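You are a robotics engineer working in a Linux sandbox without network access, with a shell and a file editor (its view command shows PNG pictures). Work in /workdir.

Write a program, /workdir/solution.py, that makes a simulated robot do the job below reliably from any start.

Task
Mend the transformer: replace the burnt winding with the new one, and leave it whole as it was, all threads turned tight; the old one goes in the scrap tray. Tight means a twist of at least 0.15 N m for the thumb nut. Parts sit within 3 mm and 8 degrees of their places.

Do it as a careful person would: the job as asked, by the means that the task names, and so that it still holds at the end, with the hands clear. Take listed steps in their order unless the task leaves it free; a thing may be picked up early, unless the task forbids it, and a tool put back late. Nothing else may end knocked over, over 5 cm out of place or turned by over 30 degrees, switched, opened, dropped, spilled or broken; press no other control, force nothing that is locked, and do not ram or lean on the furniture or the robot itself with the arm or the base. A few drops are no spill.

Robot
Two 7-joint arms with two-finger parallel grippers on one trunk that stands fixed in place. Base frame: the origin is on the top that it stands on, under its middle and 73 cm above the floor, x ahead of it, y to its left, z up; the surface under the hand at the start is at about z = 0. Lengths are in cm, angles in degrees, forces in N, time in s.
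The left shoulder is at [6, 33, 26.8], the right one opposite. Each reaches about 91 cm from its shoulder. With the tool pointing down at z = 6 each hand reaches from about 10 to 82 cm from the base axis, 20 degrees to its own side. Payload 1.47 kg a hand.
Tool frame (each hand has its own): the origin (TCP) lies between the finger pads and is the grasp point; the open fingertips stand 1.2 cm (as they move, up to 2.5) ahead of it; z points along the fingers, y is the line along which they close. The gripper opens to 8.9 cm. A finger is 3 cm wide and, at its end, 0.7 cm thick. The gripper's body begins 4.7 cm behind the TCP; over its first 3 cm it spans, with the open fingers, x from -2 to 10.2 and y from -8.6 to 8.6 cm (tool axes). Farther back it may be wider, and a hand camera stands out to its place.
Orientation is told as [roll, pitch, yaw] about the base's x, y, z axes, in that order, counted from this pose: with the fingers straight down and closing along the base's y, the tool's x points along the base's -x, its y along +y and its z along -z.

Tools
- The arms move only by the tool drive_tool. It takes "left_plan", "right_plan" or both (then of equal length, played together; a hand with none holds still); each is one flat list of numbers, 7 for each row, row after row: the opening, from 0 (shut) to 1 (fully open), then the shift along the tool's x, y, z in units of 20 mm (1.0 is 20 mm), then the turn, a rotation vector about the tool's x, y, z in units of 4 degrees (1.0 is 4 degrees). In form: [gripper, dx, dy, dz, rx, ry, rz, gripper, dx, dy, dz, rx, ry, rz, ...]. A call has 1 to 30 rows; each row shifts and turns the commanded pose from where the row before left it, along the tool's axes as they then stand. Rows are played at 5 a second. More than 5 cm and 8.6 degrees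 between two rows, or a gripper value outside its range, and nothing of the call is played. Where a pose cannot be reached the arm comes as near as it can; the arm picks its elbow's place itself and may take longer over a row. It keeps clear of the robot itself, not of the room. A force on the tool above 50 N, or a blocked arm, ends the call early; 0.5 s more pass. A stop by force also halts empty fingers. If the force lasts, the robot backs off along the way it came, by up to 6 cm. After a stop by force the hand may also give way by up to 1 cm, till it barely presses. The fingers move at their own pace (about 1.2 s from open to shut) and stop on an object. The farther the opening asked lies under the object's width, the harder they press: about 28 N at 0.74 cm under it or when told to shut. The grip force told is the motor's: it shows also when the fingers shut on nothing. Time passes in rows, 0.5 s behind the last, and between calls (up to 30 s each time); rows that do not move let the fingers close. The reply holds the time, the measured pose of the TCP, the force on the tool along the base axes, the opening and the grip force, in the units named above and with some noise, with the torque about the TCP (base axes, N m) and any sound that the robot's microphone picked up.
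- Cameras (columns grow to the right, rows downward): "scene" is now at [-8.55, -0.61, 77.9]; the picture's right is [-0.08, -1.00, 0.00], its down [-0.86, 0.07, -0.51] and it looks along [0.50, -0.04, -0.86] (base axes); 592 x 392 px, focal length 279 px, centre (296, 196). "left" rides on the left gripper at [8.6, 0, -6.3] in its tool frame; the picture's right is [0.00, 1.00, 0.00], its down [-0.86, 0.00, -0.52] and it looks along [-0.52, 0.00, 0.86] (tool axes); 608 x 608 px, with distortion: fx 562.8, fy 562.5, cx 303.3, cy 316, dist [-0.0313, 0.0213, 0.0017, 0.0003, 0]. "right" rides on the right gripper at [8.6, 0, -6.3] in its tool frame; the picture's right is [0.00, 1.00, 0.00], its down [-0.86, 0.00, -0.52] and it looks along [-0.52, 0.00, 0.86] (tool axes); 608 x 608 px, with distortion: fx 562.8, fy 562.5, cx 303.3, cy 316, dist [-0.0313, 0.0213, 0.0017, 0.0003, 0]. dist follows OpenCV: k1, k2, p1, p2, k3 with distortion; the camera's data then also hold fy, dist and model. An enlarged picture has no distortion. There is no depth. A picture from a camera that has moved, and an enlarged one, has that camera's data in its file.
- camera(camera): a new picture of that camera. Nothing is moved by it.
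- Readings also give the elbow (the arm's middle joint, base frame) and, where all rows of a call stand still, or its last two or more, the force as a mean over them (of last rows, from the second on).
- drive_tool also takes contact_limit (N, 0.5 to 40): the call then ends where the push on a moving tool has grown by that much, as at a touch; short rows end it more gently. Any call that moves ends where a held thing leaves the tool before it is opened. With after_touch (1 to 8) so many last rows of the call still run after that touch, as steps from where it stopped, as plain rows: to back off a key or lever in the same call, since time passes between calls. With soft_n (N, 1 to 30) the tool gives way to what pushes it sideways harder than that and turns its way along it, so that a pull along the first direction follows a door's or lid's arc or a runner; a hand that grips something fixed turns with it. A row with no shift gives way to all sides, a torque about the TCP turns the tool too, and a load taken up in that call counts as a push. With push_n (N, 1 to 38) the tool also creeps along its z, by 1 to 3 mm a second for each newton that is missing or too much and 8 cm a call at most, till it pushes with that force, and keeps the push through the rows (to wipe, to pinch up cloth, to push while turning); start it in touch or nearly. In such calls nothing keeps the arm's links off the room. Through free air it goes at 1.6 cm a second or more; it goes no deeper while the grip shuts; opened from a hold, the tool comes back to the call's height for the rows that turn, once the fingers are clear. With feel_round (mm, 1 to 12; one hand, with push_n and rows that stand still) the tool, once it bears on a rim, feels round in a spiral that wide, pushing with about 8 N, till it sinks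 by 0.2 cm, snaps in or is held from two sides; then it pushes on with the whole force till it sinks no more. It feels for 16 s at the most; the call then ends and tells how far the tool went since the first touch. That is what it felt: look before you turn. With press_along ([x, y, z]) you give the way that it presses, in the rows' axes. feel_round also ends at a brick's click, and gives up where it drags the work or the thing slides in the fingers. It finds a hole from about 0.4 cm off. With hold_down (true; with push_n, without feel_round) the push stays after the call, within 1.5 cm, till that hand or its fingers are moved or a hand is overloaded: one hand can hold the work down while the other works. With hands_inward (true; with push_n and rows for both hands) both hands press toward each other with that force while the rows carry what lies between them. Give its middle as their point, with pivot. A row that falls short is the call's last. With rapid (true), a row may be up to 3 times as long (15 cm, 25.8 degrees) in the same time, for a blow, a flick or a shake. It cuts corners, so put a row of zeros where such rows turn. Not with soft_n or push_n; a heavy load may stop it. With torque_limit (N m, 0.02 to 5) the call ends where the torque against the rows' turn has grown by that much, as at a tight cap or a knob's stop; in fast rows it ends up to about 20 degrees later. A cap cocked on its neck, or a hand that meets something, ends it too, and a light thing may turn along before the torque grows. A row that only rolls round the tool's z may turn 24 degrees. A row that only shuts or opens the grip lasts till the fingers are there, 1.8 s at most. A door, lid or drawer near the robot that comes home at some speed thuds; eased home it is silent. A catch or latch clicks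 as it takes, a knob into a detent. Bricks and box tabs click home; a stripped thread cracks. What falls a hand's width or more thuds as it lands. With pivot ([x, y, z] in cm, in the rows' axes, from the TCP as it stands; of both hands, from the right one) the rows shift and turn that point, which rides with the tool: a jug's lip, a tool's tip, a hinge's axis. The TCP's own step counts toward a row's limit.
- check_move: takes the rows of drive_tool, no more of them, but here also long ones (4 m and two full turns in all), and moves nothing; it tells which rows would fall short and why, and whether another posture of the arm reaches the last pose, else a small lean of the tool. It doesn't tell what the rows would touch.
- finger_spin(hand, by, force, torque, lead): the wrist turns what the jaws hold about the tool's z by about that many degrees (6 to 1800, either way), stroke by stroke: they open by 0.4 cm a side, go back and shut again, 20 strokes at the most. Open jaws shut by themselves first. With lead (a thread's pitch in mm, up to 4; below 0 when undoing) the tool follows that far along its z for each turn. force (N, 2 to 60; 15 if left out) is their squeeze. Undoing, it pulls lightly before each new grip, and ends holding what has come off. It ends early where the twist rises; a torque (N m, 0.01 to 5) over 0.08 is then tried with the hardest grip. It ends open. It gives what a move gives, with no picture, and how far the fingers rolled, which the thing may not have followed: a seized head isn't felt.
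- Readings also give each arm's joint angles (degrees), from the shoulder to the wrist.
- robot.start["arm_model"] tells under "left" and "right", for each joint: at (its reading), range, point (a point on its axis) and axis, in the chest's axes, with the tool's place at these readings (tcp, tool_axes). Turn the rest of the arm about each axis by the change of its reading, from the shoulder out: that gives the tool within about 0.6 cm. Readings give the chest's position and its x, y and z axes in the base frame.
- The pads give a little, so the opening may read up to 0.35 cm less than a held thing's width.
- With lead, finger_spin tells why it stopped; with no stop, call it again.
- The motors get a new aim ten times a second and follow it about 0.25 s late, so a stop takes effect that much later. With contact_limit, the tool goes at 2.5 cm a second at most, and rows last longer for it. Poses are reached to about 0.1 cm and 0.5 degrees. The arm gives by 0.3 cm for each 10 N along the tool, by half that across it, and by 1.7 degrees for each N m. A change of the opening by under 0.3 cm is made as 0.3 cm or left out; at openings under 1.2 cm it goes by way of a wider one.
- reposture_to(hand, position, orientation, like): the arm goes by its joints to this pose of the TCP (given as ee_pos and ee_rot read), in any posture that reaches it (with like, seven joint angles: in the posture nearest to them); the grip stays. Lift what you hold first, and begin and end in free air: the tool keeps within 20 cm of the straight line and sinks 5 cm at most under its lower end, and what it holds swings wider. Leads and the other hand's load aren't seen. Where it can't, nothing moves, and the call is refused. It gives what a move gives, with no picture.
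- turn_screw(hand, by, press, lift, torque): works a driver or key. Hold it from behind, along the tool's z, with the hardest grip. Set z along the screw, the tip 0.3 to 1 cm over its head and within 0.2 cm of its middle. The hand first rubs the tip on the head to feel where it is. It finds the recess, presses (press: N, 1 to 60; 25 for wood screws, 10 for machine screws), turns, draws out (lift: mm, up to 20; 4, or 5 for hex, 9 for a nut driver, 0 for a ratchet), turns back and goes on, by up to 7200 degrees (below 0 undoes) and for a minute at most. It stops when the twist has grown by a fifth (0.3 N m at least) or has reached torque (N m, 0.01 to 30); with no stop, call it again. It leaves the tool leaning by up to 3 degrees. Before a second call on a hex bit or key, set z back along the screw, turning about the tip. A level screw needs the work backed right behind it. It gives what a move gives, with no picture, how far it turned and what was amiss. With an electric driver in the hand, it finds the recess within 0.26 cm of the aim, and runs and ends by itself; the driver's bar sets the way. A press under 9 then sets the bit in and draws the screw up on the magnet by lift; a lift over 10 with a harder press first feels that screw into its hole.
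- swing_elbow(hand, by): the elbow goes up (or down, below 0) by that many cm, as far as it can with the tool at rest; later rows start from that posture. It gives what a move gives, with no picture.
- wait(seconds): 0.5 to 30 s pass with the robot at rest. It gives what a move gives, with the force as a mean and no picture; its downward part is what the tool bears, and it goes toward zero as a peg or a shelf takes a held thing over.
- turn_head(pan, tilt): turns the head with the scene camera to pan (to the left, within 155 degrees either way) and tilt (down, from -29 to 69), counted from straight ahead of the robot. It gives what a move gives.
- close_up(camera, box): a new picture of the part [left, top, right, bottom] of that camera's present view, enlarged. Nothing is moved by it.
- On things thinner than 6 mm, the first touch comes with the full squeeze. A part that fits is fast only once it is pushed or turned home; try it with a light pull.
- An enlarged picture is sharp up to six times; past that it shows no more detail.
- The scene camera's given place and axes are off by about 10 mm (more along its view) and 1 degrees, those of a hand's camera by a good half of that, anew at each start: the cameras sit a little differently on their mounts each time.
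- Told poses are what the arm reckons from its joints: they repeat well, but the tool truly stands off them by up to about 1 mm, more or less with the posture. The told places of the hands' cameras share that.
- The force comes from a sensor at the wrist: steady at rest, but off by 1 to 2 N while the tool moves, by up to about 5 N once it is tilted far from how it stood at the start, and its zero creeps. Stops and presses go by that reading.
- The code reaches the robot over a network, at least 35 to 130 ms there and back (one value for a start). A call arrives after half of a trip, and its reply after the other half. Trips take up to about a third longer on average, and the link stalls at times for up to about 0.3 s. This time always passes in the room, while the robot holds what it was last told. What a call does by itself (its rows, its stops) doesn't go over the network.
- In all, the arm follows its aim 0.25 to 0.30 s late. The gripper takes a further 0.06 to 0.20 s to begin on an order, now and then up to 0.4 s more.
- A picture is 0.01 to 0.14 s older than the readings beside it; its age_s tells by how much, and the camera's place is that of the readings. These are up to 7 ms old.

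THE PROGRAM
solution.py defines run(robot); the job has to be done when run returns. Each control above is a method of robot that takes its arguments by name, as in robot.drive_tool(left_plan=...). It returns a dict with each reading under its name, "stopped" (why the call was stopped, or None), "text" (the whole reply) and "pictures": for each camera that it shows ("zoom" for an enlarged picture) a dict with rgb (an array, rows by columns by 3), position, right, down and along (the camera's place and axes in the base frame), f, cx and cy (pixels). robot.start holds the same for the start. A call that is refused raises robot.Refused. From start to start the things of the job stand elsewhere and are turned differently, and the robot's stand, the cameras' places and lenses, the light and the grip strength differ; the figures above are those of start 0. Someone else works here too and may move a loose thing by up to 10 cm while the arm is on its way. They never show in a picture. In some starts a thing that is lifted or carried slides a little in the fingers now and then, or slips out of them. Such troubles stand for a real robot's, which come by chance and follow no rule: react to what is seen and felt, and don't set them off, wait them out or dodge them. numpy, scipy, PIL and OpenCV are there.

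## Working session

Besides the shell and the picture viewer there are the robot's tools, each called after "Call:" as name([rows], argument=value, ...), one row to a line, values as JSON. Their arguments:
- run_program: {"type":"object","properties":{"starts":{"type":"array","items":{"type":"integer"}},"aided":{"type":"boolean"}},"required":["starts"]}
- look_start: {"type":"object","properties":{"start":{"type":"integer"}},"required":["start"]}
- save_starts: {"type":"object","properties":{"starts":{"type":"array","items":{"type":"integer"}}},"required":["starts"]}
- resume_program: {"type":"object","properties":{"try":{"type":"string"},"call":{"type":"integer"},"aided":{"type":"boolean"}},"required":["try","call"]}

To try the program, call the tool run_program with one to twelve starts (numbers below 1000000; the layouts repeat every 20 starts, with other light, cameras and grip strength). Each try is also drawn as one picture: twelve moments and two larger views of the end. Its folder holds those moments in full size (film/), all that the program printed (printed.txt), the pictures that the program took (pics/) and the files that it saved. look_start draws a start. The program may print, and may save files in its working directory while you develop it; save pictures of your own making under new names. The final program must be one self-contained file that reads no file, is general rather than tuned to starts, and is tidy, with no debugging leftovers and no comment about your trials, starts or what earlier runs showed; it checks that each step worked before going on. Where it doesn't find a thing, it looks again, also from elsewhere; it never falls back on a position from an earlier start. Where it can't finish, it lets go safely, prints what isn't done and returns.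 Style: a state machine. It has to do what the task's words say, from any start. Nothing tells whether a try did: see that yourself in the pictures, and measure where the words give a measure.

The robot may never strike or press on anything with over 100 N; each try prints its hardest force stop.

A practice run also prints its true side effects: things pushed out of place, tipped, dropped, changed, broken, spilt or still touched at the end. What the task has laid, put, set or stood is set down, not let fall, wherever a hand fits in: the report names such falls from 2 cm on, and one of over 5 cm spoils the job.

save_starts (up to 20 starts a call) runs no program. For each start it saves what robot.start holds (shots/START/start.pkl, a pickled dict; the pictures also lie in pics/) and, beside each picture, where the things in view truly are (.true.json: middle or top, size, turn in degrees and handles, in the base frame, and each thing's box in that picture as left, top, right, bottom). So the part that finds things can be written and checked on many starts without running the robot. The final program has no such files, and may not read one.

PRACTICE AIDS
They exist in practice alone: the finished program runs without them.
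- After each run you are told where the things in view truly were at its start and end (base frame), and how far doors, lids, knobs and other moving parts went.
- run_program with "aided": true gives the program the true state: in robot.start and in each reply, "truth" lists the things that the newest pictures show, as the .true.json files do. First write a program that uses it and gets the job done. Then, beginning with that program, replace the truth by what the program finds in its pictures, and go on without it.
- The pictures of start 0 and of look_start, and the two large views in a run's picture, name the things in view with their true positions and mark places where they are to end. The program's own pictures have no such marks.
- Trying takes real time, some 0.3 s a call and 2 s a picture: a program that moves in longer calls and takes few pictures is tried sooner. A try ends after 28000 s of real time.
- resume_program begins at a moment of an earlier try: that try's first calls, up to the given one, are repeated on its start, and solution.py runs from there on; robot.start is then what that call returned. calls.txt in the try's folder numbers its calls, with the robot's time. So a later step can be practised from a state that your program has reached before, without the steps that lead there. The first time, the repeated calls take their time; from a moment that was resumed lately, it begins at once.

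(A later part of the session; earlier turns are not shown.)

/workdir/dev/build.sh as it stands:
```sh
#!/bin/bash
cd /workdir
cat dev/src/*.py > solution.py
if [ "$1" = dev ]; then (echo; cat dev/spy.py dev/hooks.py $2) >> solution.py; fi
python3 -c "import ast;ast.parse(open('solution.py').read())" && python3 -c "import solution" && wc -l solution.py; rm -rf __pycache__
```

```bash
cd /workdir; dev/build.sh; sed -n 1,400p solution.py
```

```text
2071 solution.py
"""Mend the line output transformer: swap its burnt winding for the new one.

Lengths are in cm and angles in degrees; poses are 4 x 4 matrices in the base frame.
"""
import heapq
import math
from collections import Counter
from contextlib import suppress
from dataclasses import dataclass, field, replace
from enum import Enum, auto
from functools import cached_property, lru_cache, partial
from itertools import islice, product

import cv2
import numpy as np
from scipy import ndimage
from scipy.optimize import least_squares
from scipy.spatial import cKDTree
from scipy.spatial.transform import Rotation


class Setback(Exception):
    """A step did not work; the state machine looks again and retries."""


class NoWay(Setback):
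    """The hand has no room or no reach for a step, as far as is known."""


# ---------------------------------------------------------------- geometry

def wrap(angle, period=360.0):
    return (angle + period / 2) % period - period / 2


def shift(x=0.0, y=0.0, z=0.0):
    pose = np.eye(4)
    pose[:3, 3] = x, y, z
    return pose


def turn(x=0.0, y=0.0, z=0.0):
    """Roll, pitch and yaw about fixed axes, in that order."""
    (cx, sx), (cy, sy), (cz, sz) = ((math.cos(angle), math.sin(angle)) for angle in map(math.radians, (x, y, z)))
    return np.array([[cz * cy, cz * sy * sx - sz * cx, cz * sy * cx + sz * sx, 0.0],
                     [sz * cy, sz * sy * sx + cz * cx, sz * sy * cx - cz * sx, 0.0],
                     [-sy, cy * sx, cy * cx, 0.0], [0.0, 0.0, 0.0, 1.0]])


def angles_of(pose):
    """The inverse of turn."""
    return [math.degrees(math.atan2(pose[2, 1], pose[2, 2])), -math.degrees(math.asin(np.clip(pose[2, 0], -1, 1))),
            heading(pose)]


def motion(step):
    """The pose for a shift and a rotation vector."""
    pose = shift(*step[:3])
    pose[:3, :3] = Rotation.from_rotvec(step[3:], degrees=True).as_matrix()
    return pose


def step_of(pose):
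    return np.r_[pose[:3, 3], Rotation.from_matrix(pose[:3, :3]).as_rotvec(degrees=True)]


def inv(pose):
    return np.linalg.inv(pose)


def carry(pose, points):
    return np.asarray(points, float) @ pose[:3, :3].T + pose[:3, 3]


def heading(pose):
    return math.degrees(math.atan2(pose[1, 0], pose[0, 0]))


def lean(pose):
    return math.degrees(math.acos(np.clip(pose[2, 2], -1, 1)))


def gap(a, b):
    return float(np.linalg.norm(a[:3, 3] - b[:3, 3]))


def alike(a, b, distance, angle):
    return gap(a, b) < distance and np.sum(a[:3, :3] * b[:3, :3]) > 1 + 2 * math.cos(math.radians(angle))


def level(pose):
    return shift(*pose[:2, 3]) @ turn(z=heading(pose))


def raised(pose, height):
    return shift(z=height) @ pose


def backed(pose, distance):
    """The tool drawn back along its fingers."""
    return pose @ shift(z=-distance)


def turned(pose, angle, point):
    """The pose turned about the upright through the point."""
    return shift(*point) @ turn(z=angle) @ shift(*-point) @ pose


def squared(pose, direction):
    """The pose turned about its own z until its x points most nearly along direction."""
    local = direction @ pose[:3, :3]
    return pose @ turn(z=math.degrees(math.atan2(local[1], local[0])))


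def tool_pose(position, yaw, tilt=0.0, cant=0.0):
    """Fingers down and turned by yaw; cant slopes the line along which they close, tilt lifts the camera."""
    return shift(*position) @ turn(z=yaw) @ turn(x=cant) @ turn(y=180 + tilt)


def yaw_and_cant(across):
    """The angles at which the fingers close along that direction."""
    return math.degrees(math.atan2(-across[0], across[1])), math.degrees(math.asin(np.clip(across[2], -1, 1)))


def tool_angles(pose):
    yaw, cant = yaw_and_cant(pose[:3, 1])
    return yaw, math.degrees(math.atan2(pose[2, 0], -pose[2, 2])), cant


def slant(pose):
    """How far the fingers are from pointing straight down."""
    return 180 - lean(pose)


def fingertip(opening):
    """How far the fingertips stand ahead of the TCP; they swing on 5.5 cm links."""
    return math.sqrt(5.5 ** 2 - (opening / 2 - 0.9) ** 2) - 3.0


# ---------------------------------------------------------------- shapes

ARM_LENGTH = 30.0


def disc(radius, x=0.0, y=0.0, corners=32, phase=0.0):
    angles = np.radians(phase + 360 * np.arange(corners) / corners)
    return np.c_[x + radius * np.cos(angles), y + radius * np.sin(angles)]


def oblong(length, width, x=0.0, y=0.0, radius=0.0):
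    corners = np.array([[1, 1], [-1, 1], [-1, -1], [1, -1]]) * [length / 2 - radius, width / 2 - radius]
    if not radius:
        return corners + [x, y]
    return np.vstack([disc(radius, x + cx, y + cy, 16, 90 * k)[:5] for k, (cx, cy) in enumerate(corners)])


def along_outline(outline, spacing):
    """Evenly spaced points on an outline, with its direction there."""
    sides = np.roll(outline, -1, 0) - outline
    lengths = np.linalg.norm(sides, axis=1)
    ends = np.cumsum(lengths)
    count = max(16, round(ends[-1] / spacing))
    places = (np.arange(count) + 0.5) * ends[-1] / count
    side = np.searchsorted(ends, places)
    directions = sides[side] / lengths[side, None]
    return outline[side] + directions * (places - ends[side] + lengths[side])[:, None], directions


def bounding_lines(outline):
    sides = np.roll(outline, -1, 0) - outline
    normals = np.c_[sides[:, 1], -sides[:, 0]] / np.linalg.norm(sides, axis=1)[:, None]
    return normals, np.sum(normals * outline, 1)


def passage(normals, offsets, origin, rays):
    """Where each ray enters and leaves a convex region, in shares of its length."""
    rates = rays @ normals.T
    rates[np.abs(rates) < 1e-9] = 1e-9
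    shares = (offsets - normals @ origin) / rates
    return np.where(rates < 0, shares, -np.inf).max(1), np.where(rates > 0, shares, np.inf).min(1)


class Prism:
    """A convex outline drawn up from low to high, less its holes; marks are lines on its ends."""

    def __init__(self, outline, low, high, colour=None, holes=(), marks=(), weight=1.0):
        self.outline, self.low, self.high = outline, low, high
        self.colour, self.holes, self.marks, self.weight = colour, holes, marks, weight
        self.walls = bounding_lines(outline)
        self.hole_walls = [bounding_lines(hole) for hole in holes]
        rims = [along_outline(line, 0.2) for line in (outline, *holes, *marks)]
        self.rim = np.vstack([np.c_[p, np.full(len(p), z)] for p, _ in rims for z in (high, low)])
        self.rim_direction = np.vstack([np.c_[d, np.zeros(len(d))] for _, d in rims for _ in (0, 1)])
        self.corners = np.vstack([np.c_[outline, np.full(len(outline), z)] for z in (low, high)])

    def edges(self, eye):
        """Points and directions of the rims and of the upright edges that show from eye."""
        normals, offsets = self.walls
        facing = normals @ eye[:2] > offsets
        shown = facing != np.roll(facing, 1) if len(facing) > 6 else facing | np.roll(facing, 1)
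        heights = np.arange(self.low + 0.1, self.high, 0.2)
        upright = np.array([[*corner, z] for corner in self.outline[shown] for z in heights]).reshape(-1, 3)
        return (np.vstack([self.rim, upright]),
                np.vstack([self.rim_direction, np.tile([0, 0, 1], (len(upright), 1))]))

    def skin(self, spacing):
        """Points spread over the outside."""
        ring, _ = along_outline(self.outline, spacing)
        ring = np.vstack([ring, self.outline]) if len(self.outline) <= 6 else ring
        heights = np.linspace(self.low, self.high, 2 + int((self.high - self.low) / spacing))
        low, high = self.outline.min(0), self.outline.max(0)
        grid = np.mgrid[low[0] + spacing / 2:high[0]:spacing, low[1] + spacing / 2:high[1]:spacing]
        ends = np.c_[grid.reshape(2, -1).T, np.full(grid[0].size, (self.low + self.high) / 2)]
        ends = ends[self.distance(ends) < 0, :2]
        return np.vstack([np.c_[ring, np.full(len(ring), z)] for z in heights]
                         + [np.c_[ends, np.full(len(ends), z)] for z in (self.low, self.high)])

    def hit(self, eye, rays, margin):
        """The share of each ray at which it meets the prism (grown by margin), or infinity."""
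        slab = np.array([[1.0], [-1.0]]), np.array([self.high, -self.low]) + margin
        enter, leave = passage(*slab, eye[2:], rays[:, 2:])
        side_in, side_out = passage(self.walls[0], self.walls[1] + margin, eye[:2], rays[:, :2])
        enter, leave = np.maximum(enter, side_in), np.minimum(leave, side_out)
        for normals, offsets in self.hole_walls:
            hole_in, hole_out = passage(normals, offsets - margin, eye[:2], rays[:, :2])
            enter = np.where((hole_in <= enter) & (enter < hole_out), hole_out, enter)
        return np.where((enter < leave) & (leave > 0), enter, np.inf)

    def distance(self, points):
        """How far the points are outside; below zero within."""
        side = (points[:, :2] @ self.walls[0].T - self.walls[1]).max(1)
        for normals, offsets in self.hole_walls:
            side = np.maximum(side, (offsets - points[:, :2] @ normals.T).min(1))
        return np.maximum(side, np.maximum(points[:, 2] - self.high, self.low - points[:, 2]))

    def moved(self, offset, weight):
        outline, *lines = (line + offset[:2] for line in (self.outline, *self.holes, *self.marks))
        return Prism(outline, self.low + offset[2], self.high + offset[2], self.colour,
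                     lines[:len(self.holes)], lines[len(self.holes):], self.weight * weight)


@dataclass(eq=False)
class Body:
    shape: list
    pose: np.ndarray

    def distance(self, points):
        local = carry(inv(self.pose), points)
        return np.min([prism.distance(local) for prism in self.shape], 0)

    def skin(self, spacing):
        return carry(self.pose, np.vstack([prism.skin(spacing) for prism in self.shape]))

    def corners(self):
        return carry(self.pose, np.vstack([prism.corners for prism in self.shape]))

    def lowest(self):
        return float(self.corners()[:, 2].min())


@lru_cache(64)
def finger_shape(opening):
    """Both fingers in the tool's frame."""
    tip = fingertip(opening)
    return [Prism(oblong(3.0, thickness, 0, side * (opening + thickness) / 2), -5.0, tip - back)
            for side in (1, -1) for thickness, back in ((0.72, 0.0), (1.3, 1.4), (2.8, 4.2))]


@lru_cache(64)
def gripper_shape(opening):
    """Fingers, links, camera and body, each drawn out as far as the wrist."""
    return [*(Prism(prism.outline, -ARM_LENGTH, prism.high) for prism in finger_shape(opening)),
            Prism(oblong(4.0, max(11.0, opening + 8.4)), -ARM_LENGTH, -4.7),
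            Prism(oblong(8.2, 4.4, 6.1), -ARM_LENGTH, -4.7),
            Prism(disc(4.2, corners=8), -ARM_LENGTH, -7.7)]


WRIST = [Prism(oblong(12.0, 16.0, -6.0), -ARM_LENGTH, -21.0)]      # where it may hang under a hand that lies flat


@lru_cache(64)
def gripper_corners(opening):
    """The gripper's corners, each with the height that it should keep above the bench."""
    corners = np.vstack([prism.corners for prism in gripper_shape(opening)])
    return corners, np.where(corners[:, 2] > -4.0, 0.08, 0.9)


def headroom(pose, opening):
    """How much lower the gripper might go over the bare bench."""
    corners, margins = gripper_corners(opening)
    return pose[2, 3] + float((corners @ pose[2, :3] - margins).min())


# ---------------------------------------------------------------- the things of the job

@dataclass
class Pinch:
    """A way to take a thing: the point between the fingers and the line along which they close."""
    middle: tuple
    across: tuple
    width: float
    depth: float            # how far past the middle the fingertips may go


@dataclass(eq=False)
class Kind:
    """A sort of thing, with its origin under its middle. The first prism is the one that tells it."""
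    shape: list
    period: float = 0.0     # the turn after which it looks the same, 0 if round
    two_sided: bool = False
    pinches: list = ()      # the first is the one for work on the frame
    rim: float = 0.0        # how far above its seat it meets what it goes onto
    rests: dict = field(default_factory=lambda: {0: 0})     # turns about its x at which it lies, with their play

    @property
    def width(self):
        return self.pinches[0].width

    @cached_property
    def middle(self):
        return Body(self.shape[:1], np.eye(4)).corners().mean(0)

    @cached_property
    def size(self):
        return np.ptp(self.shape[0].outline, axis=0)

    def about_middle(self, roll, pitch=0.0, yaw=0.0):
        return turn(roll, pitch, yaw) @ shift(*-self.middle)

    def off_upright(self, roll):
        """How many degrees it is from standing when turned over by roll."""
        return abs(wrap(roll, 180 if self.two_sided else 360))

    def flipped(self, pose):
        return pose @ shift(*self.middle) @ self.about_middle(180)

    def resting(self, roll, yaw=0.0):
        """The pose in which it touches the bench when turned over by roll, its middle on the z axis."""
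        pose = self.about_middle(roll, 0.0, yaw)
        return raised(pose, -Body(self.shape, pose).lowest())

    @cached_property
    def landings(self):
        """(roll at rest, degrees left to settle, pose) for each way to stand it on the bench."""
        return [(roll, abs(off), self.resting(roll + off))
                for roll, play in self.rests.items() for off in sorted({0, play, -play, play / 2, -play / 2})]


def round_pinches(height, width, depth, length):
    """Across a round thing at that height or, last of all, by its two ends."""
    return [*(Pinch((0, 0, height), turn(z=angle)[:3, 0], width, depth) for angle in range(0, 180, 15)),
            Pinch((0, 0, length / 2), UP, length, depth)]


def winding_kind(colour):
    return Kind([Prism(disc(2.6), 0.9, 2.5, colour, [disc(1.03)], [disc(2.2)]),
                 Prism(disc(1.03), 0.0, 3.4, "brown", [disc(0.8)], weight=0.6)],
                two_sided=True, pinches=round_pinches(1.7, 5.2, 0.8, 3.4), rim=1.55,
                rests={0: 12, 180: 12, 90: 6, -90: 6})


STUD, LEG, STUD_TOP = 6.0, 2.2, 10.6
PITCH, THREAD = 0.1, 0.6
ALONG, ACROSS, UP = np.eye(3)
FRAME = Kind([Prism(oblong(15.0, 6.8), 1.55, 2.0, "brown"),
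              Prism(oblong(16.95, 10.85), 0.0, 1.55, weight=0.3),
              Prism(oblong(6.15, 1.75), 2.0, 3.4, "grey", weight=0.3),
              Prism(disc(1.4, -LEG), 3.75, 6.45, "brown", [disc(1.03, -LEG)]),
              Prism(disc(1.03, -LEG), 3.4, 6.8, "brown", [disc(0.78, -LEG)]),
              *[Prism(disc(0.7, x), 3.4, 4.95, "grey", weight=0.5) for x in (LEG, -LEG)],
              *[Prism(disc(0.555, x, corners=6, phase=30), 2.0, 8.6) for x in (STUD, -STUD)],
              *[Prism(disc(0.3, x), 8.6, STUD_TOP - 0.05) for x in (STUD, -STUD)]], period=360)
TRAY = Kind([Prism(oblong(9.6, 12.6, radius=0.8), 0.0, 0.4, "red", weight=0.0),
             Prism(oblong(9.85, 12.85, radius=0.85), 0.3, 2.5, "red", [oblong(9.4, 12.4, radius=0.7)])], period=180)
NUT = Kind([Prism(disc(1.272), 0.4, 1.4, "brass", [disc(0.305)]),
            Prism(disc(0.7), 0.0, 0.4, "brass", [disc(0.39)])],
           pinches=round_pinches(0.9, 2.55, 0.6, 1.4), rim=1.0, rests={0: 20, 90: 12, -90: 12, 180: 20})
BAR = Kind([Prism(oblong(14.4, 2.0), 0.0, 1.0, "silver", [disc(0.385, STUD), disc(0.385, -STUD)])],
           period=180, two_sided=True, rim=2.0, rests={0: 52, 180: 52, 90: 0, -90: 0},
           pinches=[Pinch((x, 0, 0.5), across, width, 0.35)
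                    for across, width in ((ACROSS, 2.0), (UP, 1.0)) for x in (0, -3, 3, -6, 6)])
CORE = Kind([Prism(oblong(6.15, 1.76), 2.22, 3.55, "grey"),
             *[Prism(disc(0.69, x), 0.0, 2.22, "grey") for x in (LEG, -LEG)]],
            period=180, rim=1.8, rests={0: 5, 90: 20, -90: 20, 180: 20},
            pinches=[*(Pinch((x, 0, 2.9), ACROSS, 1.8, 0.6) for x in (0, -LEG, LEG)),
                     Pinch((0, 0, 2.9), ALONG, 6.15, 0.6),
                     *(Pinch((x, 0, 1.78), UP, 3.55, 0.6) for x in (-LEG, LEG))])
COLLAR = Kind([Prism(disc(2.405), 0.0, 0.8, "red", [disc(1.16)])],
              two_sided=True, pinches=round_pinches(0.4, 4.8, 0.25, 0.8), rim=0.9,
              rests={0: 45, 180: 45, 90: 0, -90: 0})
BURNT_WINDING, NEW_WINDING = winding_kind("sooty"), winding_kind("cream")


# ---------------------------------------------------------------- pictures

DIRECTIONS = 12
FAINT_EDGE = 0.006
FEWEST_POINTS = 25
# The least and the most warmth, greenness and lightness of each colour, counted from the bench's.
COLOURS = {
```

```bash
cd /workdir; grep -n -i -E "truth|open\(|pickle|start [0-9]|trial|debug|TODO|print\(" solution.py
```

```text
1128:        trials = [(spot, False) for spot in spots if spot[2] < 4]
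1131:            trials += [(spot, True) for spot in spots[:5]]
1132:        for spot, anyhow in trials:
1569:                print(f"{state.name.lower()}: {trouble}")
2063:            print("Not done:", "; ".join(undone) or "the work could not be looked over")
```

```bash
cd /workdir; grep -n "trials" dev/src/*.py; sed -i 's/\btrials\b/choices/g' dev/src/e_scene.py; grep -n "choices" dev/src/*.py; dev/build.sh; md5sum solution.py; cp solution.py dev/final_v1.py
```

```text
dev/src/e_scene.py:243:        trials = [(spot, False) for spot in spots if spot[2] < 4]
dev/src/e_scene.py:246:            trials += [(spot, True) for spot in spots[:5]]
dev/src/e_scene.py:247:        for spot, anyhow in trials:
dev/src/e_scene.py:243:        choices = [(spot, False) for spot in spots if spot[2] < 4]
dev/src/e_scene.py:246:            choices += [(spot, True) for spot in spots[:5]]
dev/src/e_scene.py:247:        for spot, anyhow in choices:
2071 solution.py
e7e0bb60477b6b94321b79d848d29121  solution.py
```

Call:
run_program(starts=[200,201,202,203,204,205,206], aided=false)

```text
start 200: the program ran to its end; ended at 1106 s after 694 calls; force stops 0; side effects: none; picture: runs/047_start200/film.png
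truly, at the start (base frame, cm): copper coil middle [15.8, 5.2, 5.1], turned -90.0 degrees; new winding middle [15.6, -15.8, 1.7], turned -136.0 degrees; red insulating collar middle [15.8, 0.8, 6.3], turned -90.0 degrees; upper ferrite core middle [15.8, 3.0, 6.8], turned -90.0 degrees; clamp bar middle [15.8, 3.0, 9.1], turned -90.0 degrees; thumb nut middle [15.8, 9.0, 10.3], turned -90.0 degrees; thumb nut middle [15.8, -3.0, 10.3], turned -90.0 degrees; burnt winding middle [15.8, 0.8, 5.1], turned -90.0 degrees; scrap top [26.6, -27.9, 0.4], turned -103.0 degrees; leaflet middle [38.6, 9.5, 13.3], turned -77.0 degrees; scrap tray middle [26.6, -27.9, 1.3], turned -103.0 degrees; transformer frame middle [15.8, 3.0, 5.3], turned -90.0 degrees; valve stand middle [18.3, -55.0, 1.2], turned -90.0 degrees
truly, at the end (base frame, cm): copper coil middle [15.8, 5.2, 5.1], turned -90.0 degrees; new winding middle [15.7, 0.8, 5.1], turned -129.0 degrees; red insulating collar middle [15.7, 0.9, 6.3], turned -95.0 degrees; upper ferrite core middle [15.7, 3.0, 6.8], turned -92.0 degrees; clamp bar middle [15.7, 3.1, 9.1], turned -90.0 degrees; thumb nut middle [15.8, 9.0, 10.3], turned -95.0 degrees; thumb nut middle [15.8, -3.0, 10.3], turned -159.0 degrees; burnt winding middle [26.7, -27.9, 2.1], turned -72.0 degrees; scrap top [26.6, -27.9, 0.4], turned -103.0 degrees; transformer frame middle [15.8, 3.0, 5.3], turned -90.0 degrees; leaflet middle [38.6, 9.5, 13.3], turned -77.0 degrees
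insert: the first thumb nut did not take the thread
insert: the first thumb nut did not take the thread
pick: the second thumb nut is not where it was

start 201: the program ran to its end; ended at 998 s after 619 calls; force stops 0; side effects: none; picture: runs/047_start201/film.png
truly, at the start (base frame, cm): copper coil middle [30.8, 5.2, 5.1], turned -90.0 degrees; new winding middle [26.9, 16.8, 1.7], turned 74.0 degrees; red insulating collar middle [30.8, 0.8, 6.3], turned -90.0 degrees; upper ferrite core middle [30.8, 3.0, 6.8], turned -90.0 degrees; clamp bar middle [30.8, 3.0, 9.1], turned -90.0 degrees; thumb nut middle [30.8, 9.0, 10.3], turned -90.0 degrees; thumb nut middle [30.8, -3.0, 10.3], turned -90.0 degrees; burnt winding middle [30.8, 0.8, 5.1], turned -90.0 degrees; scrap top [29.0, -17.7, 0.4], turned 170.0 degrees; leaflet middle [55.4, -5.5, 13.3], turned -89.0 degrees; scrap tray middle [29.0, -17.7, 1.3], turned 170.0 degrees; transformer frame middle [30.8, 3.0, 5.3], turned -90.0 degrees
truly, at the end (base frame, cm): copper coil middle [30.5, 5.2, 5.1], turned -89.0 degrees; new winding middle [30.5, 0.8, 5.1], turned 57.0 degrees; red insulating collar middle [30.5, 0.7, 6.3], turned -89.0 degrees; upper ferrite core middle [30.4, 3.0, 6.8], turned -89.0 degrees; clamp bar middle [30.5, 3.0, 9.1], turned -88.0 degrees; thumb nut middle [30.4, 9.0, 10.3], turned -71.0 degrees; thumb nut middle [30.7, -3.0, 10.3], turned -79.0 degrees; burnt winding middle [29.1, -17.7, 2.1], turned -160.0 degrees; scrap top [29.0, -17.7, 0.4], turned 170.0 degrees; transformer frame middle [30.5, 3.0, 5.3], turned -88.0 degrees; leaflet middle [55.4, -5.5, 13.3], turned -89.0 degrees; scrap tray middle [29.0, -17.7, 1.3], turned 170.0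 degrees

start 202: the program ran to its end; ended at 913 s after 588 calls; force stops 0; side effects: none; picture: runs/047_start202/film.png
truly, at the start (base frame, cm): copper coil middle [30.8, 20.2, 5.1], turned -90.0 degrees; new winding middle [36.3, 2.3, 1.7], turned 156.0 degrees; red insulating collar middle [30.8, 15.8, 6.3], turned -90.0 degrees; upper ferrite core middle [30.8, 18.0, 6.8], turned -90.0 degrees; clamp bar middle [30.8, 18.0, 9.1], turned -90.0 degrees; thumb nut middle [30.8, 24.0, 10.3], turned -90.0 degrees; thumb nut middle [30.8, 12.0, 10.3], turned -90.0 degrees; burnt winding middle [30.8, 15.8, 5.1], turned -90.0 degrees; scrap top [19.5, -13.0, 0.4], turned -78.0 degrees; leaflet middle [55.0, 27.5, 13.3], turned -84.0 degrees; transformer frame middle [30.8, 18.0, 5.3], turned -90.0 degrees; scrap tray middle [19.5, -13.0, 1.3], turned -78.0 degrees
truly, at the end (base frame, cm): copper coil middle [30.7, 20.1, 5.1], turned -90.0 degrees; new winding middle [30.7, 15.7, 5.1], turned 151.0 degrees; red insulating collar middle [30.7, 15.7, 6.3], turned -16.0 degrees; upper ferrite core middle [30.7, 18.0, 6.8], turned -91.0 degrees; clamp bar middle [30.7, 18.0, 9.1], turned -90.0 degrees; thumb nut middle [30.8, 23.9, 10.3], turned -125.0 degrees; thumb nut middle [30.7, 11.9, 10.3], turned -77.0 degrees; burnt winding middle [19.6, -13.0, 2.1], turned -47.0 degrees; scrap top [19.5, -13.0, 0.4], turned -78.0 degrees; transformer frame middle [30.7, 17.9, 5.3], turned -90.0 degrees; leaflet middle [55.0, 27.5, 13.3], turned -84.0 degrees

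start 203: the program ran to its end; ended at 1031 s after 640 calls; force stops 0; side effects: none; picture: runs/047_start203/film.png
truly, at the start (base frame, cm): copper coil middle [30.8, 10.2, 5.1], turned -90.0 degrees; new winding middle [38.4, -9.3, 1.7], turned -91.0 degrees; red insulating collar middle [30.8, 5.8, 6.3], turned -90.0 degrees; upper ferrite core middle [30.8, 8.0, 6.8], turned -90.0 degrees; clamp bar middle [30.8, 8.0, 9.1], turned -90.0 degrees; thumb nut middle [30.8, 14.0, 10.3], turned -90.0 degrees; thumb nut middle [30.8, 2.0, 10.3], turned -90.0 degrees; burnt winding middle [30.8, 5.8, 5.1], turned -90.0 degrees; scrap top [14.7, -1.9, 0.4], turned -169.0 degrees; leaflet middle [56.0, 19.8, 13.3], turned -105.0 degrees; transformer frame middle [30.8, 8.0, 5.3], turned -90.0 degrees; scrap tray middle [14.7, -1.9, 1.3], turned -169.0 degrees
truly, at the end (base frame, cm): copper coil middle [30.7, 10.2, 5.1], turned -90.0 degrees; new winding middle [30.8, 5.8, 5.1], turned -18.0 degrees; red insulating collar middle [30.8, 5.8, 6.3], turned -96.0 degrees; upper ferrite core middle [30.8, 8.0, 6.8], turned -89.0 degrees; clamp bar middle [30.8, 8.0, 9.1], turned -89.0 degrees; thumb nut middle [30.7, 14.0, 10.3], turned -87.0 degrees; thumb nut middle [30.8, 2.0, 10.3], turned -5.0 degrees; burnt winding middle [14.7, -1.8, 2.1], turned -138.0 degrees; scrap top [14.7, -1.8, 0.4], turned -169.0 degrees; transformer frame middle [30.8, 8.0, 5.3], turned -90.0 degrees; leaflet middle [56.0, 19.8, 13.3], turned -105.0 degrees; scrap tray middle [14.7, -1.8, 1.3], turned -169.0 degrees

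start 204: the program ran to its end; ended at 968 s after 607 calls; force stops 0; side effects: none; picture: runs/047_start204/film.png
truly, at the start (base frame, cm): copper coil middle [30.8, 5.2, 5.1], turned -90.0 degrees; red insulating collar middle [30.8, 0.8, 6.3], turned -90.0 degrees; upper ferrite core middle [30.8, 3.0, 6.8], turned -90.0 degrees; clamp bar middle [30.8, 3.0, 9.1], turned -90.0 degrees; thumb nut middle [30.8, 9.0, 10.3], turned -90.0 degrees; thumb nut middle [30.8, -3.0, 10.3], turned -90.0 degrees; burnt winding middle [30.8, 0.8, 5.1], turned -90.0 degrees; scrap top [37.0, -15.1, 0.4], turned -113.0 degrees; scrap tray middle [37.0, -15.1, 1.3], turned -113.0 degrees; leaflet middle [58.6, -4.4, 13.3], turned -94.0 degrees; transformer frame middle [30.8, 3.0, 5.3], turned -90.0 degrees; white top cap middle [30.8, -45.0, 0.9], turned 90.0 degrees; green valve middle [36.6, -52.0, 5.4], turned -45.0 degrees; red valve middle [30.0, -52.0, 4.6], turned -130.0 degrees
truly, at the end (base frame, cm): copper coil middle [30.7, 5.2, 5.1], turned -90.0 degrees; new winding middle [30.8, 0.8, 5.1], turned 65.0 degrees; red insulating collar middle [30.8, 0.9, 6.3], turned -82.0 degrees; upper ferrite core middle [30.7, 3.0, 6.8], turned -90.0 degrees; clamp bar middle [30.7, 3.0, 9.1], turned -90.0 degrees; thumb nut middle [30.7, 9.0, 10.3], turned -87.0 degrees; thumb nut middle [30.8, -3.0, 10.3], turned -76.0 degrees; burnt winding middle [37.0, -15.0, 2.1], turned -83.0 degrees; transformer frame middle [30.7, 3.0, 5.3], turned -90.0 degrees; leaflet middle [58.6, -4.4, 13.3], turned -94.0 degrees; scrap tray middle [37.0, -15.1, 1.3], turned -113.0 degrees

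start 205: the program ran to its end; ended at 1091 s after 725 calls; force stops 0; side effects: none; picture: runs/047_start205/film.png
truly, at the start (base frame, cm): copper coil middle [30.8, 10.2, 5.1], turned -90.0 degrees; new winding middle [19.2, 11.0, 1.7], turned -75.0 degrees; red insulating collar middle [30.8, 5.8, 6.3], turned -90.0 degrees; upper ferrite core middle [30.8, 8.0, 6.8], turned -90.0 degrees; clamp bar middle [30.8, 8.0, 9.1], turned -90.0 degrees; thumb nut middle [30.8, 14.0, 10.3], turned -90.0 degrees; thumb nut middle [30.8, 2.0, 10.3], turned -90.0 degrees; burnt winding middle [30.8, 5.8, 5.1], turned -90.0 degrees; scrap top [23.4, -13.1, 0.4], turned 94.0 degrees; leaflet middle [54.4, 21.1, 13.3], turned -108.0 degrees; transformer frame middle [30.8, 8.0, 5.3], turned -90.0 degrees; scrap tray middle [23.4, -13.1, 1.3], turned 94.0 degrees
truly, at the end (base frame, cm): copper coil middle [30.7, 10.2, 5.1], turned -89.0 degrees; new winding middle [30.7, 5.8, 5.1], turned -118.0 degrees; red insulating collar middle [30.8, 5.8, 6.3], turned -91.0 degrees; upper ferrite core middle [30.7, 8.0, 6.8], turned -89.0 degrees; clamp bar middle [30.8, 8.1, 9.1], turned -89.0 degrees; thumb nut middle [30.7, 14.0, 10.3], turned -104.0 degrees; thumb nut middle [30.8, 2.0, 10.3], turned 68.0 degrees; burnt winding middle [23.5, -13.0, 2.1], turned -56.0 degrees; scrap top [23.4, -13.1, 0.4], turned 94.0 degrees; transformer frame middle [30.7, 8.0, 5.3], turned -89.0 degrees; leaflet middle [54.4, 21.1, 13.3], turned -108.0 degrees; scrap tray middle [23.4, -13.1, 1.3], turned 94.0 degrees

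start 206: the program ran to its end; ended at 993 s after 636 calls; force stops 0; side effects: none; picture: runs/047_start206/film.png
truly, at the start (base frame, cm): copper coil middle [25.8, 15.2, 5.1], turned -90.0 degrees; new winding middle [19.4, -5.6, 1.7], turned 9.0 degrees; red insulating collar middle [25.8, 10.8, 6.3], turned -90.0 degrees; upper ferrite core middle [25.8, 13.0, 6.8], turned -90.0 degrees; clamp bar middle [25.8, 13.0, 9.1], turned -90.0 degrees; thumb nut middle [25.8, 19.0, 10.3], turned -90.0 degrees; thumb nut middle [25.8, 7.0, 10.3], turned -90.0 degrees; burnt winding middle [25.8, 10.8, 5.1], turned -90.0 degrees; scrap top [23.1, -16.6, 0.4], turned -79.0 degrees; leaflet middle [49.4, 12.3, 13.3], turned -78.0 degrees; transformer frame middle [25.8, 13.0, 5.3], turned -90.0 degrees; scrap tray middle [23.1, -16.6, 1.3], turned -79.0 degrees
truly, at the end (base frame, cm): copper coil middle [25.8, 15.2, 5.1], turned -90.0 degrees; new winding middle [25.8, 10.8, 5.1], turned -2.0 degrees; red insulating collar middle [25.8, 10.8, 6.3], turned -86.0 degrees; upper ferrite core middle [25.8, 13.0, 6.8], turned -90.0 degrees; clamp bar middle [25.8, 13.0, 9.1], turned -90.0 degrees; thumb nut middle [25.8, 19.0, 10.3], turned -128.0 degrees; thumb nut middle [25.8, 7.0, 10.3], turned -75.0 degrees; burnt winding middle [23.1, -16.6, 2.1], turned -48.0 degrees; scrap top [23.1, -16.6, 0.4], turned -79.0 degrees; transformer frame middle [25.8, 13.0, 5.3], turned -90.0 degrees; leaflet middle [49.4, 12.3, 13.3], turned -78.0 degrees; scrap tray middle [23.1, -16.6, 1.3], turned -79.0 degrees
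```

```bash
cd /workdir; ls runs/047_start200 | head; ls runs/047_start200/pics | wc -l; sed -n 1,5p runs/047_start200/calls.txt | cut -c1-300; grep -n "def start_thread" -A62 solution.py
```

```text
calls.txt
film
film.png
pics
printed.txt
solution.py
132
1 1.1 s drive_tool
2 2.4 s drive_tool
3 3.6 s drive_tool
4 4.7 s drive_tool
5 8.4 s reposture_to
1802:    def start_thread(self, nut, last_wrist):
1803-        """Turn the held nut onto its stud, pressing lightly, and try it with a pull."""
1804-        hand, worker = self.hand, self.worker
1805-        for _ in range(8):
1806-            excess = hand.read("wrist_force")[2] - worker.tare - 3.5
1807-            if abs(excess) < 1.5:
1808-                break
1809-            hand.rise(min(0.03 * excess, 0.3), rest=2, free=False)
1810-        start, axis = hand.aim, (hand.aim @ worker.in_hand)[:3, 3]
1811-        sweep = last_wrist - hand.wrist_at(start)
1812-        with suppress(NoWay):
1813-            hand.play([raised(turned(start, -angle, axis), -PITCH * angle / 360)
1814-                       for angle in np.linspace(0, sweep, 2 + int(abs(sweep) / 8))], free=False)
1815-        if self.comes_off():
1816-            raise Setback(f"the {nut.name} did not take the thread")
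1817-        nut.thread -= PITCH * (hand.wrist_at(hand.pose) - hand.wrist_at(start)) / 360
1818-
1819-    def tighten(self, nut, wrist):
1820-        """Turn the nut with a hard grip; tells whether the twist rose to well over what counts as tight."""
1821-        self.take_new_hold(nut, wrist)
1822-        tight = "torque asked" in self.spin(60, TIGHT)
1823-        nut.thread = max(0.0, nut.thread - (0 if tight else PITCH * 60 / 360))
1824-        return tight
1825-
1826-    def screw_down(self):
1827-        worker, nut = self.worker, self.thing
1828-        low, high = self.wrist_span(nut)
1829-        worker.approach(nut, [self.onto_nut(nut, low)])
1830-        proofs = 0
1831-        for _ in range(12 + round(360 * THREAD / PITCH / (high - low))):
1832-            worker.shut_on(nut)
1833-            running = self.stroke(nut, high - low, torque_limit=0.06) and nut.thread > 0
1834-            nut.thread = max(nut.thread, 0.0)
1835-            proofs += not running and self.tighten(nut, low)
1836-            if proofs == 2:
1837-                nut.thread, nut.tight = 0.0, True
1838-                worker.withdraw()
1839-                return State.CHOOSE
1840-            self.take_new_hold(nut, low)
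1841-        raise Setback(f"the {nut.name} does not get tight")
1842-
1843-    # taking and placing
1844-
1845-    def urge(self, part):
1846-        """How much it matters that the part is put down upright."""
1847-        return 20 if part is self.scene.burnt else QUARTER_TURN
1848-
1849-    def ease_out(self, part, goal):
1850-        """Draw the gripped part out of its place; one that is caught there is let go again."""
1851-        worker, hand = self.worker, self.hand
1852-        start = hand.aim
1853-        free = hand.play(hand.straight(start, goal, 0.4), contact_limit=7)
1854-        worker.check_hold()
1855-        if not free:
1856-            hand.line(start, stride=0.5, contact_limit=6)
1857-            worker.release("lost")
1858-            worker.failed_grasps.append(start)
1859-            if part.kind is NUT and gap(part.pose, self.scene.seat(part)) < 0.6:
1860-                part.place = "frame"
1861-            raise Setback(f"the {part.name} is caught")
1862-
1863-    def pick(self):
1864-        worker, hand, part = self.worker, self.hand, self.thing
```

View /workdir/runs/047_start200/film.png

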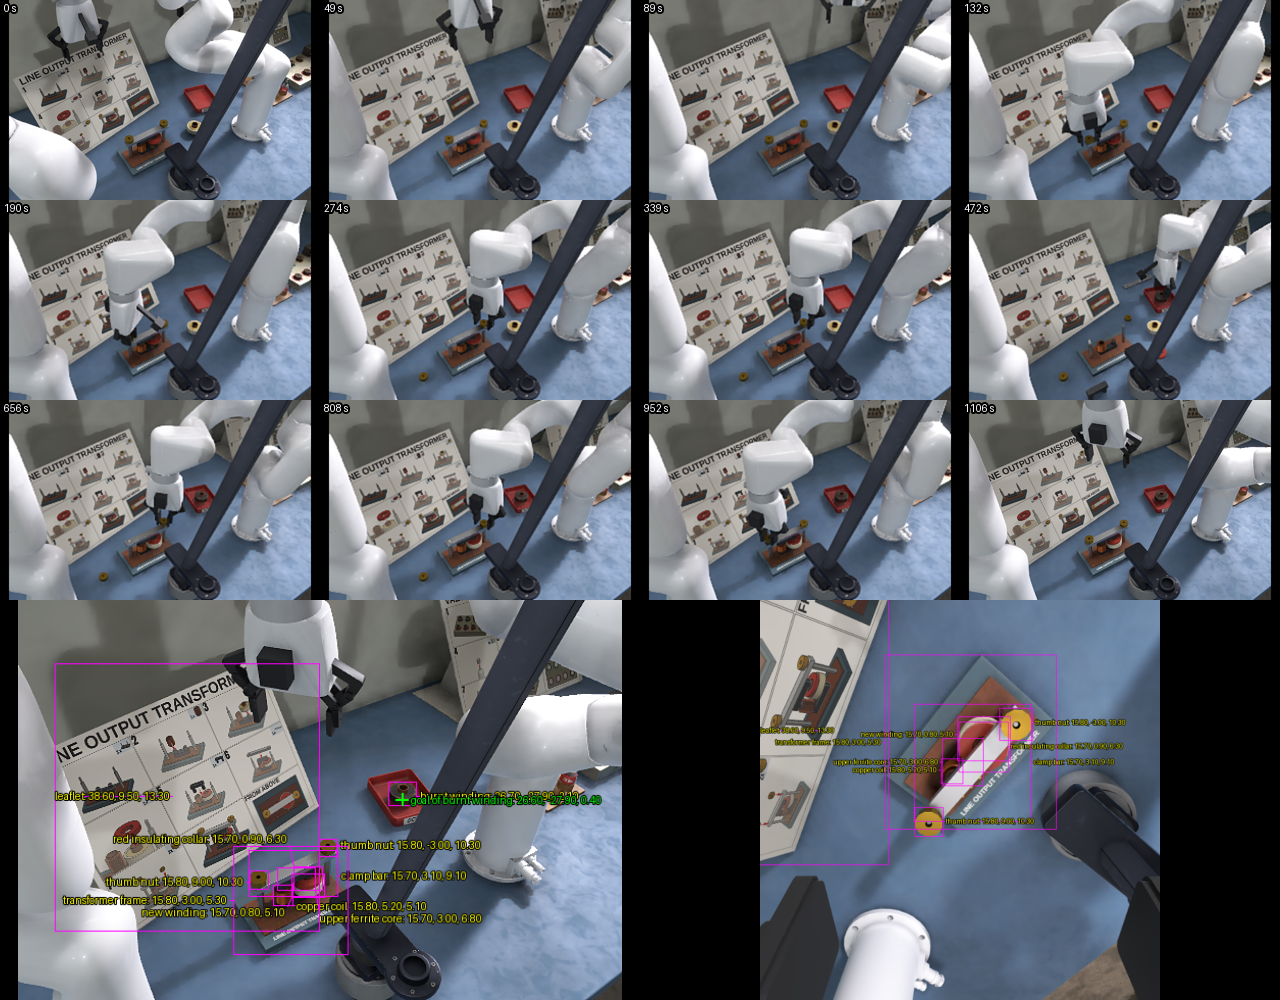

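```bash
cd /workdir; sed -n 1535,1800p solution.py
```

```text
    UNSCREW = auto()
    PICK = auto()
    SET_DOWN = auto()
    INSERT = auto()
    SCREW_DOWN = auto()
    INSPECT = auto()
    RECOVER = auto()
    GIVE_UP = auto()
    FINISH = auto()
    DONE = auto()


class Job:
    """The state machine. Each state is the method of its name, which returns the next state."""

    def __init__(self, robot):
        self.robot, self.scene = robot, Scene()
        self.worker = Worker(robot, self.scene)
        self.hand = self.worker.hand
        self.step = self.thing = self.trouble = None
        self.views = []
        self.stowed = self.scrapped = self.inspected = False
        self.effort, self.setbacks = Counter(), Counter()

    def run(self):
        state = State.STOW
        while state is not State.DONE:
            self.step = step = state, self.thing, self.scrapped
            self.effort[step] += state not in (State.CHOOSE, State.RECOVER)
            if self.effort[step] + 2 * self.setbacks[step] > PATIENCE:
                state = State.GIVE_UP
            try:
                state = getattr(self, state.name.lower())()
            except (Setback, self.robot.Refused, np.linalg.LinAlgError) as trouble:
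                print(f"{state.name.lower()}: {trouble}")
                self.trouble = trouble
                self.setbacks[step] += 1
                state = {State.GIVE_UP: State.FINISH, State.FINISH: State.DONE}.get(state, State.RECOVER)

    @property
    def retries(self):
        """How often the present step has gone wrong."""
        return self.setbacks[self.step]

    # getting ready

    def stow(self):
        """Put the left arm out of the way and give the right one a posture to work from."""
        idle = Hand(self.robot, "left", self.hand.reading)
        idle.draw_in()
        self.hand.draw_in()
        for point in PARKING:
            idle.reposture(tool_pose(point, -110), swivel=75)
        self.hand.reposture(tool_pose(*SURVEY[0]))
        self.stowed = True
        return State.CHOOSE

    def go_home(self):
        """Back to the posture from which the arm reaches the most."""
        self.hand.draw_in()
        self.hand.reposture(tool_pose(*SURVEY[0]))

    def survey_views(self, attempt):
        """Views of the whole bench, from other places with each attempt."""
        aside = turn(z=140 * attempt)[:3, 0] * min(attempt, 1) * 7
        for point, yaw, tilt in SURVEY:
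            pose = tool_pose(point + aside, yaw, tilt)
            if self.hand.reaches(self.worker.path(pose)):
                self.worker.travel(pose)
                yield self.worker.look()

    def survey(self):
        scene = self.scene
        self.views = list(self.survey_views(self.setbacks.total()))
        if not self.views:
            raise NoWay("the arm does not get to where it can see the bench")
        scene.mount.bench = commonest_tint(self.views)
        found = scene.candidates(scene.frame, self.views)
        if not found or found[0][1] < SEEN:
            raise Setback("the transformer is not to be seen")
        scene.frame.pose = found[0][0]
        return State.CALIBRATE

    def calibrate(self):
        scene, worker, hand = self.scene, self.worker, self.hand
        middle = (*scene.frame.pose[:2, 3], TALLEST - 4)
        for wrist in (-130, -45, 45, 130)[::1 if hand.wrist_at(hand.aim) < 0 else -1]:
            pose = tool_pose(middle, hand.wrist(middle, wrist)) @ shift(x=-1)
            poses = [*hand.route(hand.aim, pose), pose]
            if hand.reaches(poses):
                worker.move(poses)
                self.views.append(worker.look())
        scene.calibrate(self.views)
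        for view in self.views:
            scene.carve(view)
        scene.explain(scene.frame)
        return State.CHOOSE

    # deciding

    def next_part(self):
        """The part whose turn it is: off from the top down to the burnt winding, then on again."""
        scene = self.scene
        if scene.burnt.place == "frame":
            return [part for part in scene.parts if part.place == "frame"][-1]
        if scene.burnt.place != "tray":
            return scene.burnt
        return next((part for part in scene.parts[1:]
                     if part.place != "frame" or (part.kind is NUT and not part.tight)), None)

    def choose(self):
        scene, worker = self.scene, self.worker
        if not scene.calibrated:
            return State.SURVEY if self.stowed else State.STOW
        lost = [thing for thing in (scene.frame, scene.tray, *scene.parts) if thing.place == "lost"]
        if lost:
            self.thing = lost[0]
            return State.SEARCH
        self.views, due = [], self.next_part()
        if worker.held:
            self.thing = worker.held
            ready = worker.held is due and due is not scene.burnt and worker.holds_squarely()
            return State.INSERT if ready else State.SET_DOWN
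        fallen = [part for part in scene.parts if part.place == "loose" and not part.stands]
        self.thing = part = fallen[0] if fallen else due
        if not part:
            return State.INSPECT
        if part.kind is NUT and part.place == "frame":
            return State.UNSCREW if scene.burnt.place == "frame" else State.SCREW_DOWN
        return State.PICK

    # finding

    def wide_views(self, thing):
        """Batches of views that cover ever more of the bench."""
        yield self.views
        yield list(self.survey_views(self.retries))
        centre = (self.scene.frame if thing.pose is None else thing).pose[:3, 3]
        for bearing in (-90, 90, 0, 180):
            point = centre + 24 * turn(z=bearing + 45 * self.retries)[:3, 0]
            yield list(islice(self.worker.look_round(point), 3))

    def look_over(self, point):
        """Views of the point from all round, which also tell whether the frame was nudged."""
        scene, views = self.scene, list(self.worker.look_round(point))
        showing = [view for view in views if view.shows(scene.frame.middle[None], [])[0]]
        if scene.frame.place == "loose" and len(showing) > 1:
            scene.confirm(scene.frame, showing, 2.0)
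        return views

    def sightings(self, thing):
        """(pose, rating) for each place at which a look from all round shows the thing."""
        scene, visited = self.scene, []
        leads = [] if thing.pose is None else [thing.pose]
        for views in self.wide_views(thing):
            leads += [pose for pose, _ in scene.candidates(thing, views)] if views else []
            for _ in range(3):
                leads = [lead for lead in leads if all(gap(level(lead), there) > 5 for there in visited)]
                if not leads:
                    break
                visited.append(level(leads[0]))
                found = scene.candidates(thing, self.look_over(leads[0][:3, 3]))
                if found and gap(level(found[0][0]), visited[-1]) <= 8:
                    yield found[0]
                leads = [pose for pose, merit in found if merit > SEEN] + leads
            leads = []

    def search(self):
        scene, thing = self.scene, self.thing
        found = []
        for pose, merit in self.sightings(thing):
            if merit > SEEN:
                found.append((merit - 0.07 * sum(gap(pose, mirage) < 2 for mirage in scene.mirages), pose))
            if found and found[-1][0] > FOUND:
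                break
        if not found:
            raise NoWay(f"the {thing.name} is not to be seen")
        known = thing.pose is not None
        (merit, thing.pose), thing.place = max(found, key=lambda pair: pair[0]), "loose"
        if merit > WELL_SEEN or not known:
            scene.explain(thing)
        if thing.seat and thing.kind is not NUT and scene.on_seat(thing):
            thing.place = "frame"
        elif thing is scene.burnt and self.scrapped and scene.in_tray(thing):
            thing.place = "tray"
        return State.CHOOSE

    # the nuts

    def onto_nut(self, nut, wrist):
        """The option for the fingers round a nut on its stud, at that wrist angle."""
        nut.pose[2, 3] = self.scene.seat(nut)[2, 3]
        return Option(0.0, upright_grasp(nut, self.hand.wrist(nut.pose[:3, 3], wrist)), NUT.width)

    def wrist_span(self, nut):
        """The widest range of the wrist over which the hand can turn on the nut; less after setbacks."""
        obstacles, spans = self.scene.obstacles(nut), [[]]
        leeway = shift(x=0.7 * (1 + self.retries % 2))
        nut.pose = self.scene.seat(nut)
        for wrist in range(-135, 136, 15):
            option = self.onto_nut(nut, wrist)
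            if room_at(option, obstacles) > 1.0 and self.hand.reaches(self.worker.path(option.pose @ leeway)):
                spans[-1].append(wrist)
            else:
                spans.append([])
        widest = max(spans, key=len)
        if len(widest) < 5:
            raise NoWay(f"no room to turn the {nut.name}")
        margin = min(self.retries, (len(widest) - 5) // 2, 2)
        return widest[margin], widest[-1 - margin]

    def stroke(self, nut, angle, **limits):
        """Turn the gripped nut, downward by positive angles; tells whether it went the whole way.

        The hand gives a little and so circles round the nut's true axis, which is noted for the next hold.
        """
        hand, start = self.hand, self.hand.pose
        whole = hand.roll(angle, free=False, **limits)
        rolled = hand.wrist_at(hand.pose) - hand.wrist_at(start)
        nut.thread -= PITCH * rolled / 360
        if abs(rolled) > 50:
            swing = turn(z=-rolled)[:2, :2]
            axis = np.linalg.solve(np.eye(2) - swing, hand.pose[:2, 3] - swing @ start[:2, 3])
            nut.pose[:2, 3] += 0.7 * (axis - nut.pose[:2, 3])
        return whole

    def take_new_hold(self, nut, wrist):
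        hand = self.hand
        hand.grip(NUT.width + FINGER_PLAY)
        hand.roll(wrist - hand.wrist_at(hand.aim))
        self.worker.nudge(self.onto_nut(nut, wrist).pose)

    def comes_off(self):
        """Pull lightly on the gripped nut, a little higher each time."""
        for _ in range(4):
            self.hand.rise(0.2, rest=2, free=False)
            if self.hand.read("wrist_force")[2] < self.worker.tare - 3.0:
                return False
        return True

    def spin(self, by, torque):
        hand = self.hand
        hand.reading = self.robot.finger_spin(hand=hand.side, by=by, force=45, torque=torque,
                                              lead=math.copysign(10 * PITCH, by))
        hand.aim, hand.opening = hand.pose, hand.width
        return hand.reading["stopped"] or ""

    def unscrew(self):
        worker, nut = self.worker, self.thing
        low, high = self.wrist_span(nut)
        worker.approach(nut, [self.onto_nut(nut, high)])
        if nut.thread < PITCH:
            self.spin(-45, 0.8)
            nut.thread += PITCH * 45 / 360
        while nut.thread < 2 * THREAD:
            self.take_new_hold(nut, high)
            worker.shut_on(nut)
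            in_hand = held_pose(nut, self.onto_nut(nut, high).pose)
            self.stroke(nut, low - high)
            if nut.thread > THREAD - 1.5 * PITCH and self.comes_off():
                worker.take(nut, in_hand)
                nut.thread = THREAD
                worker.withdraw()
                return State.CHOOSE
        nut.thread = 0.0
        raise Setback(f"the {nut.name} does not come off")
```

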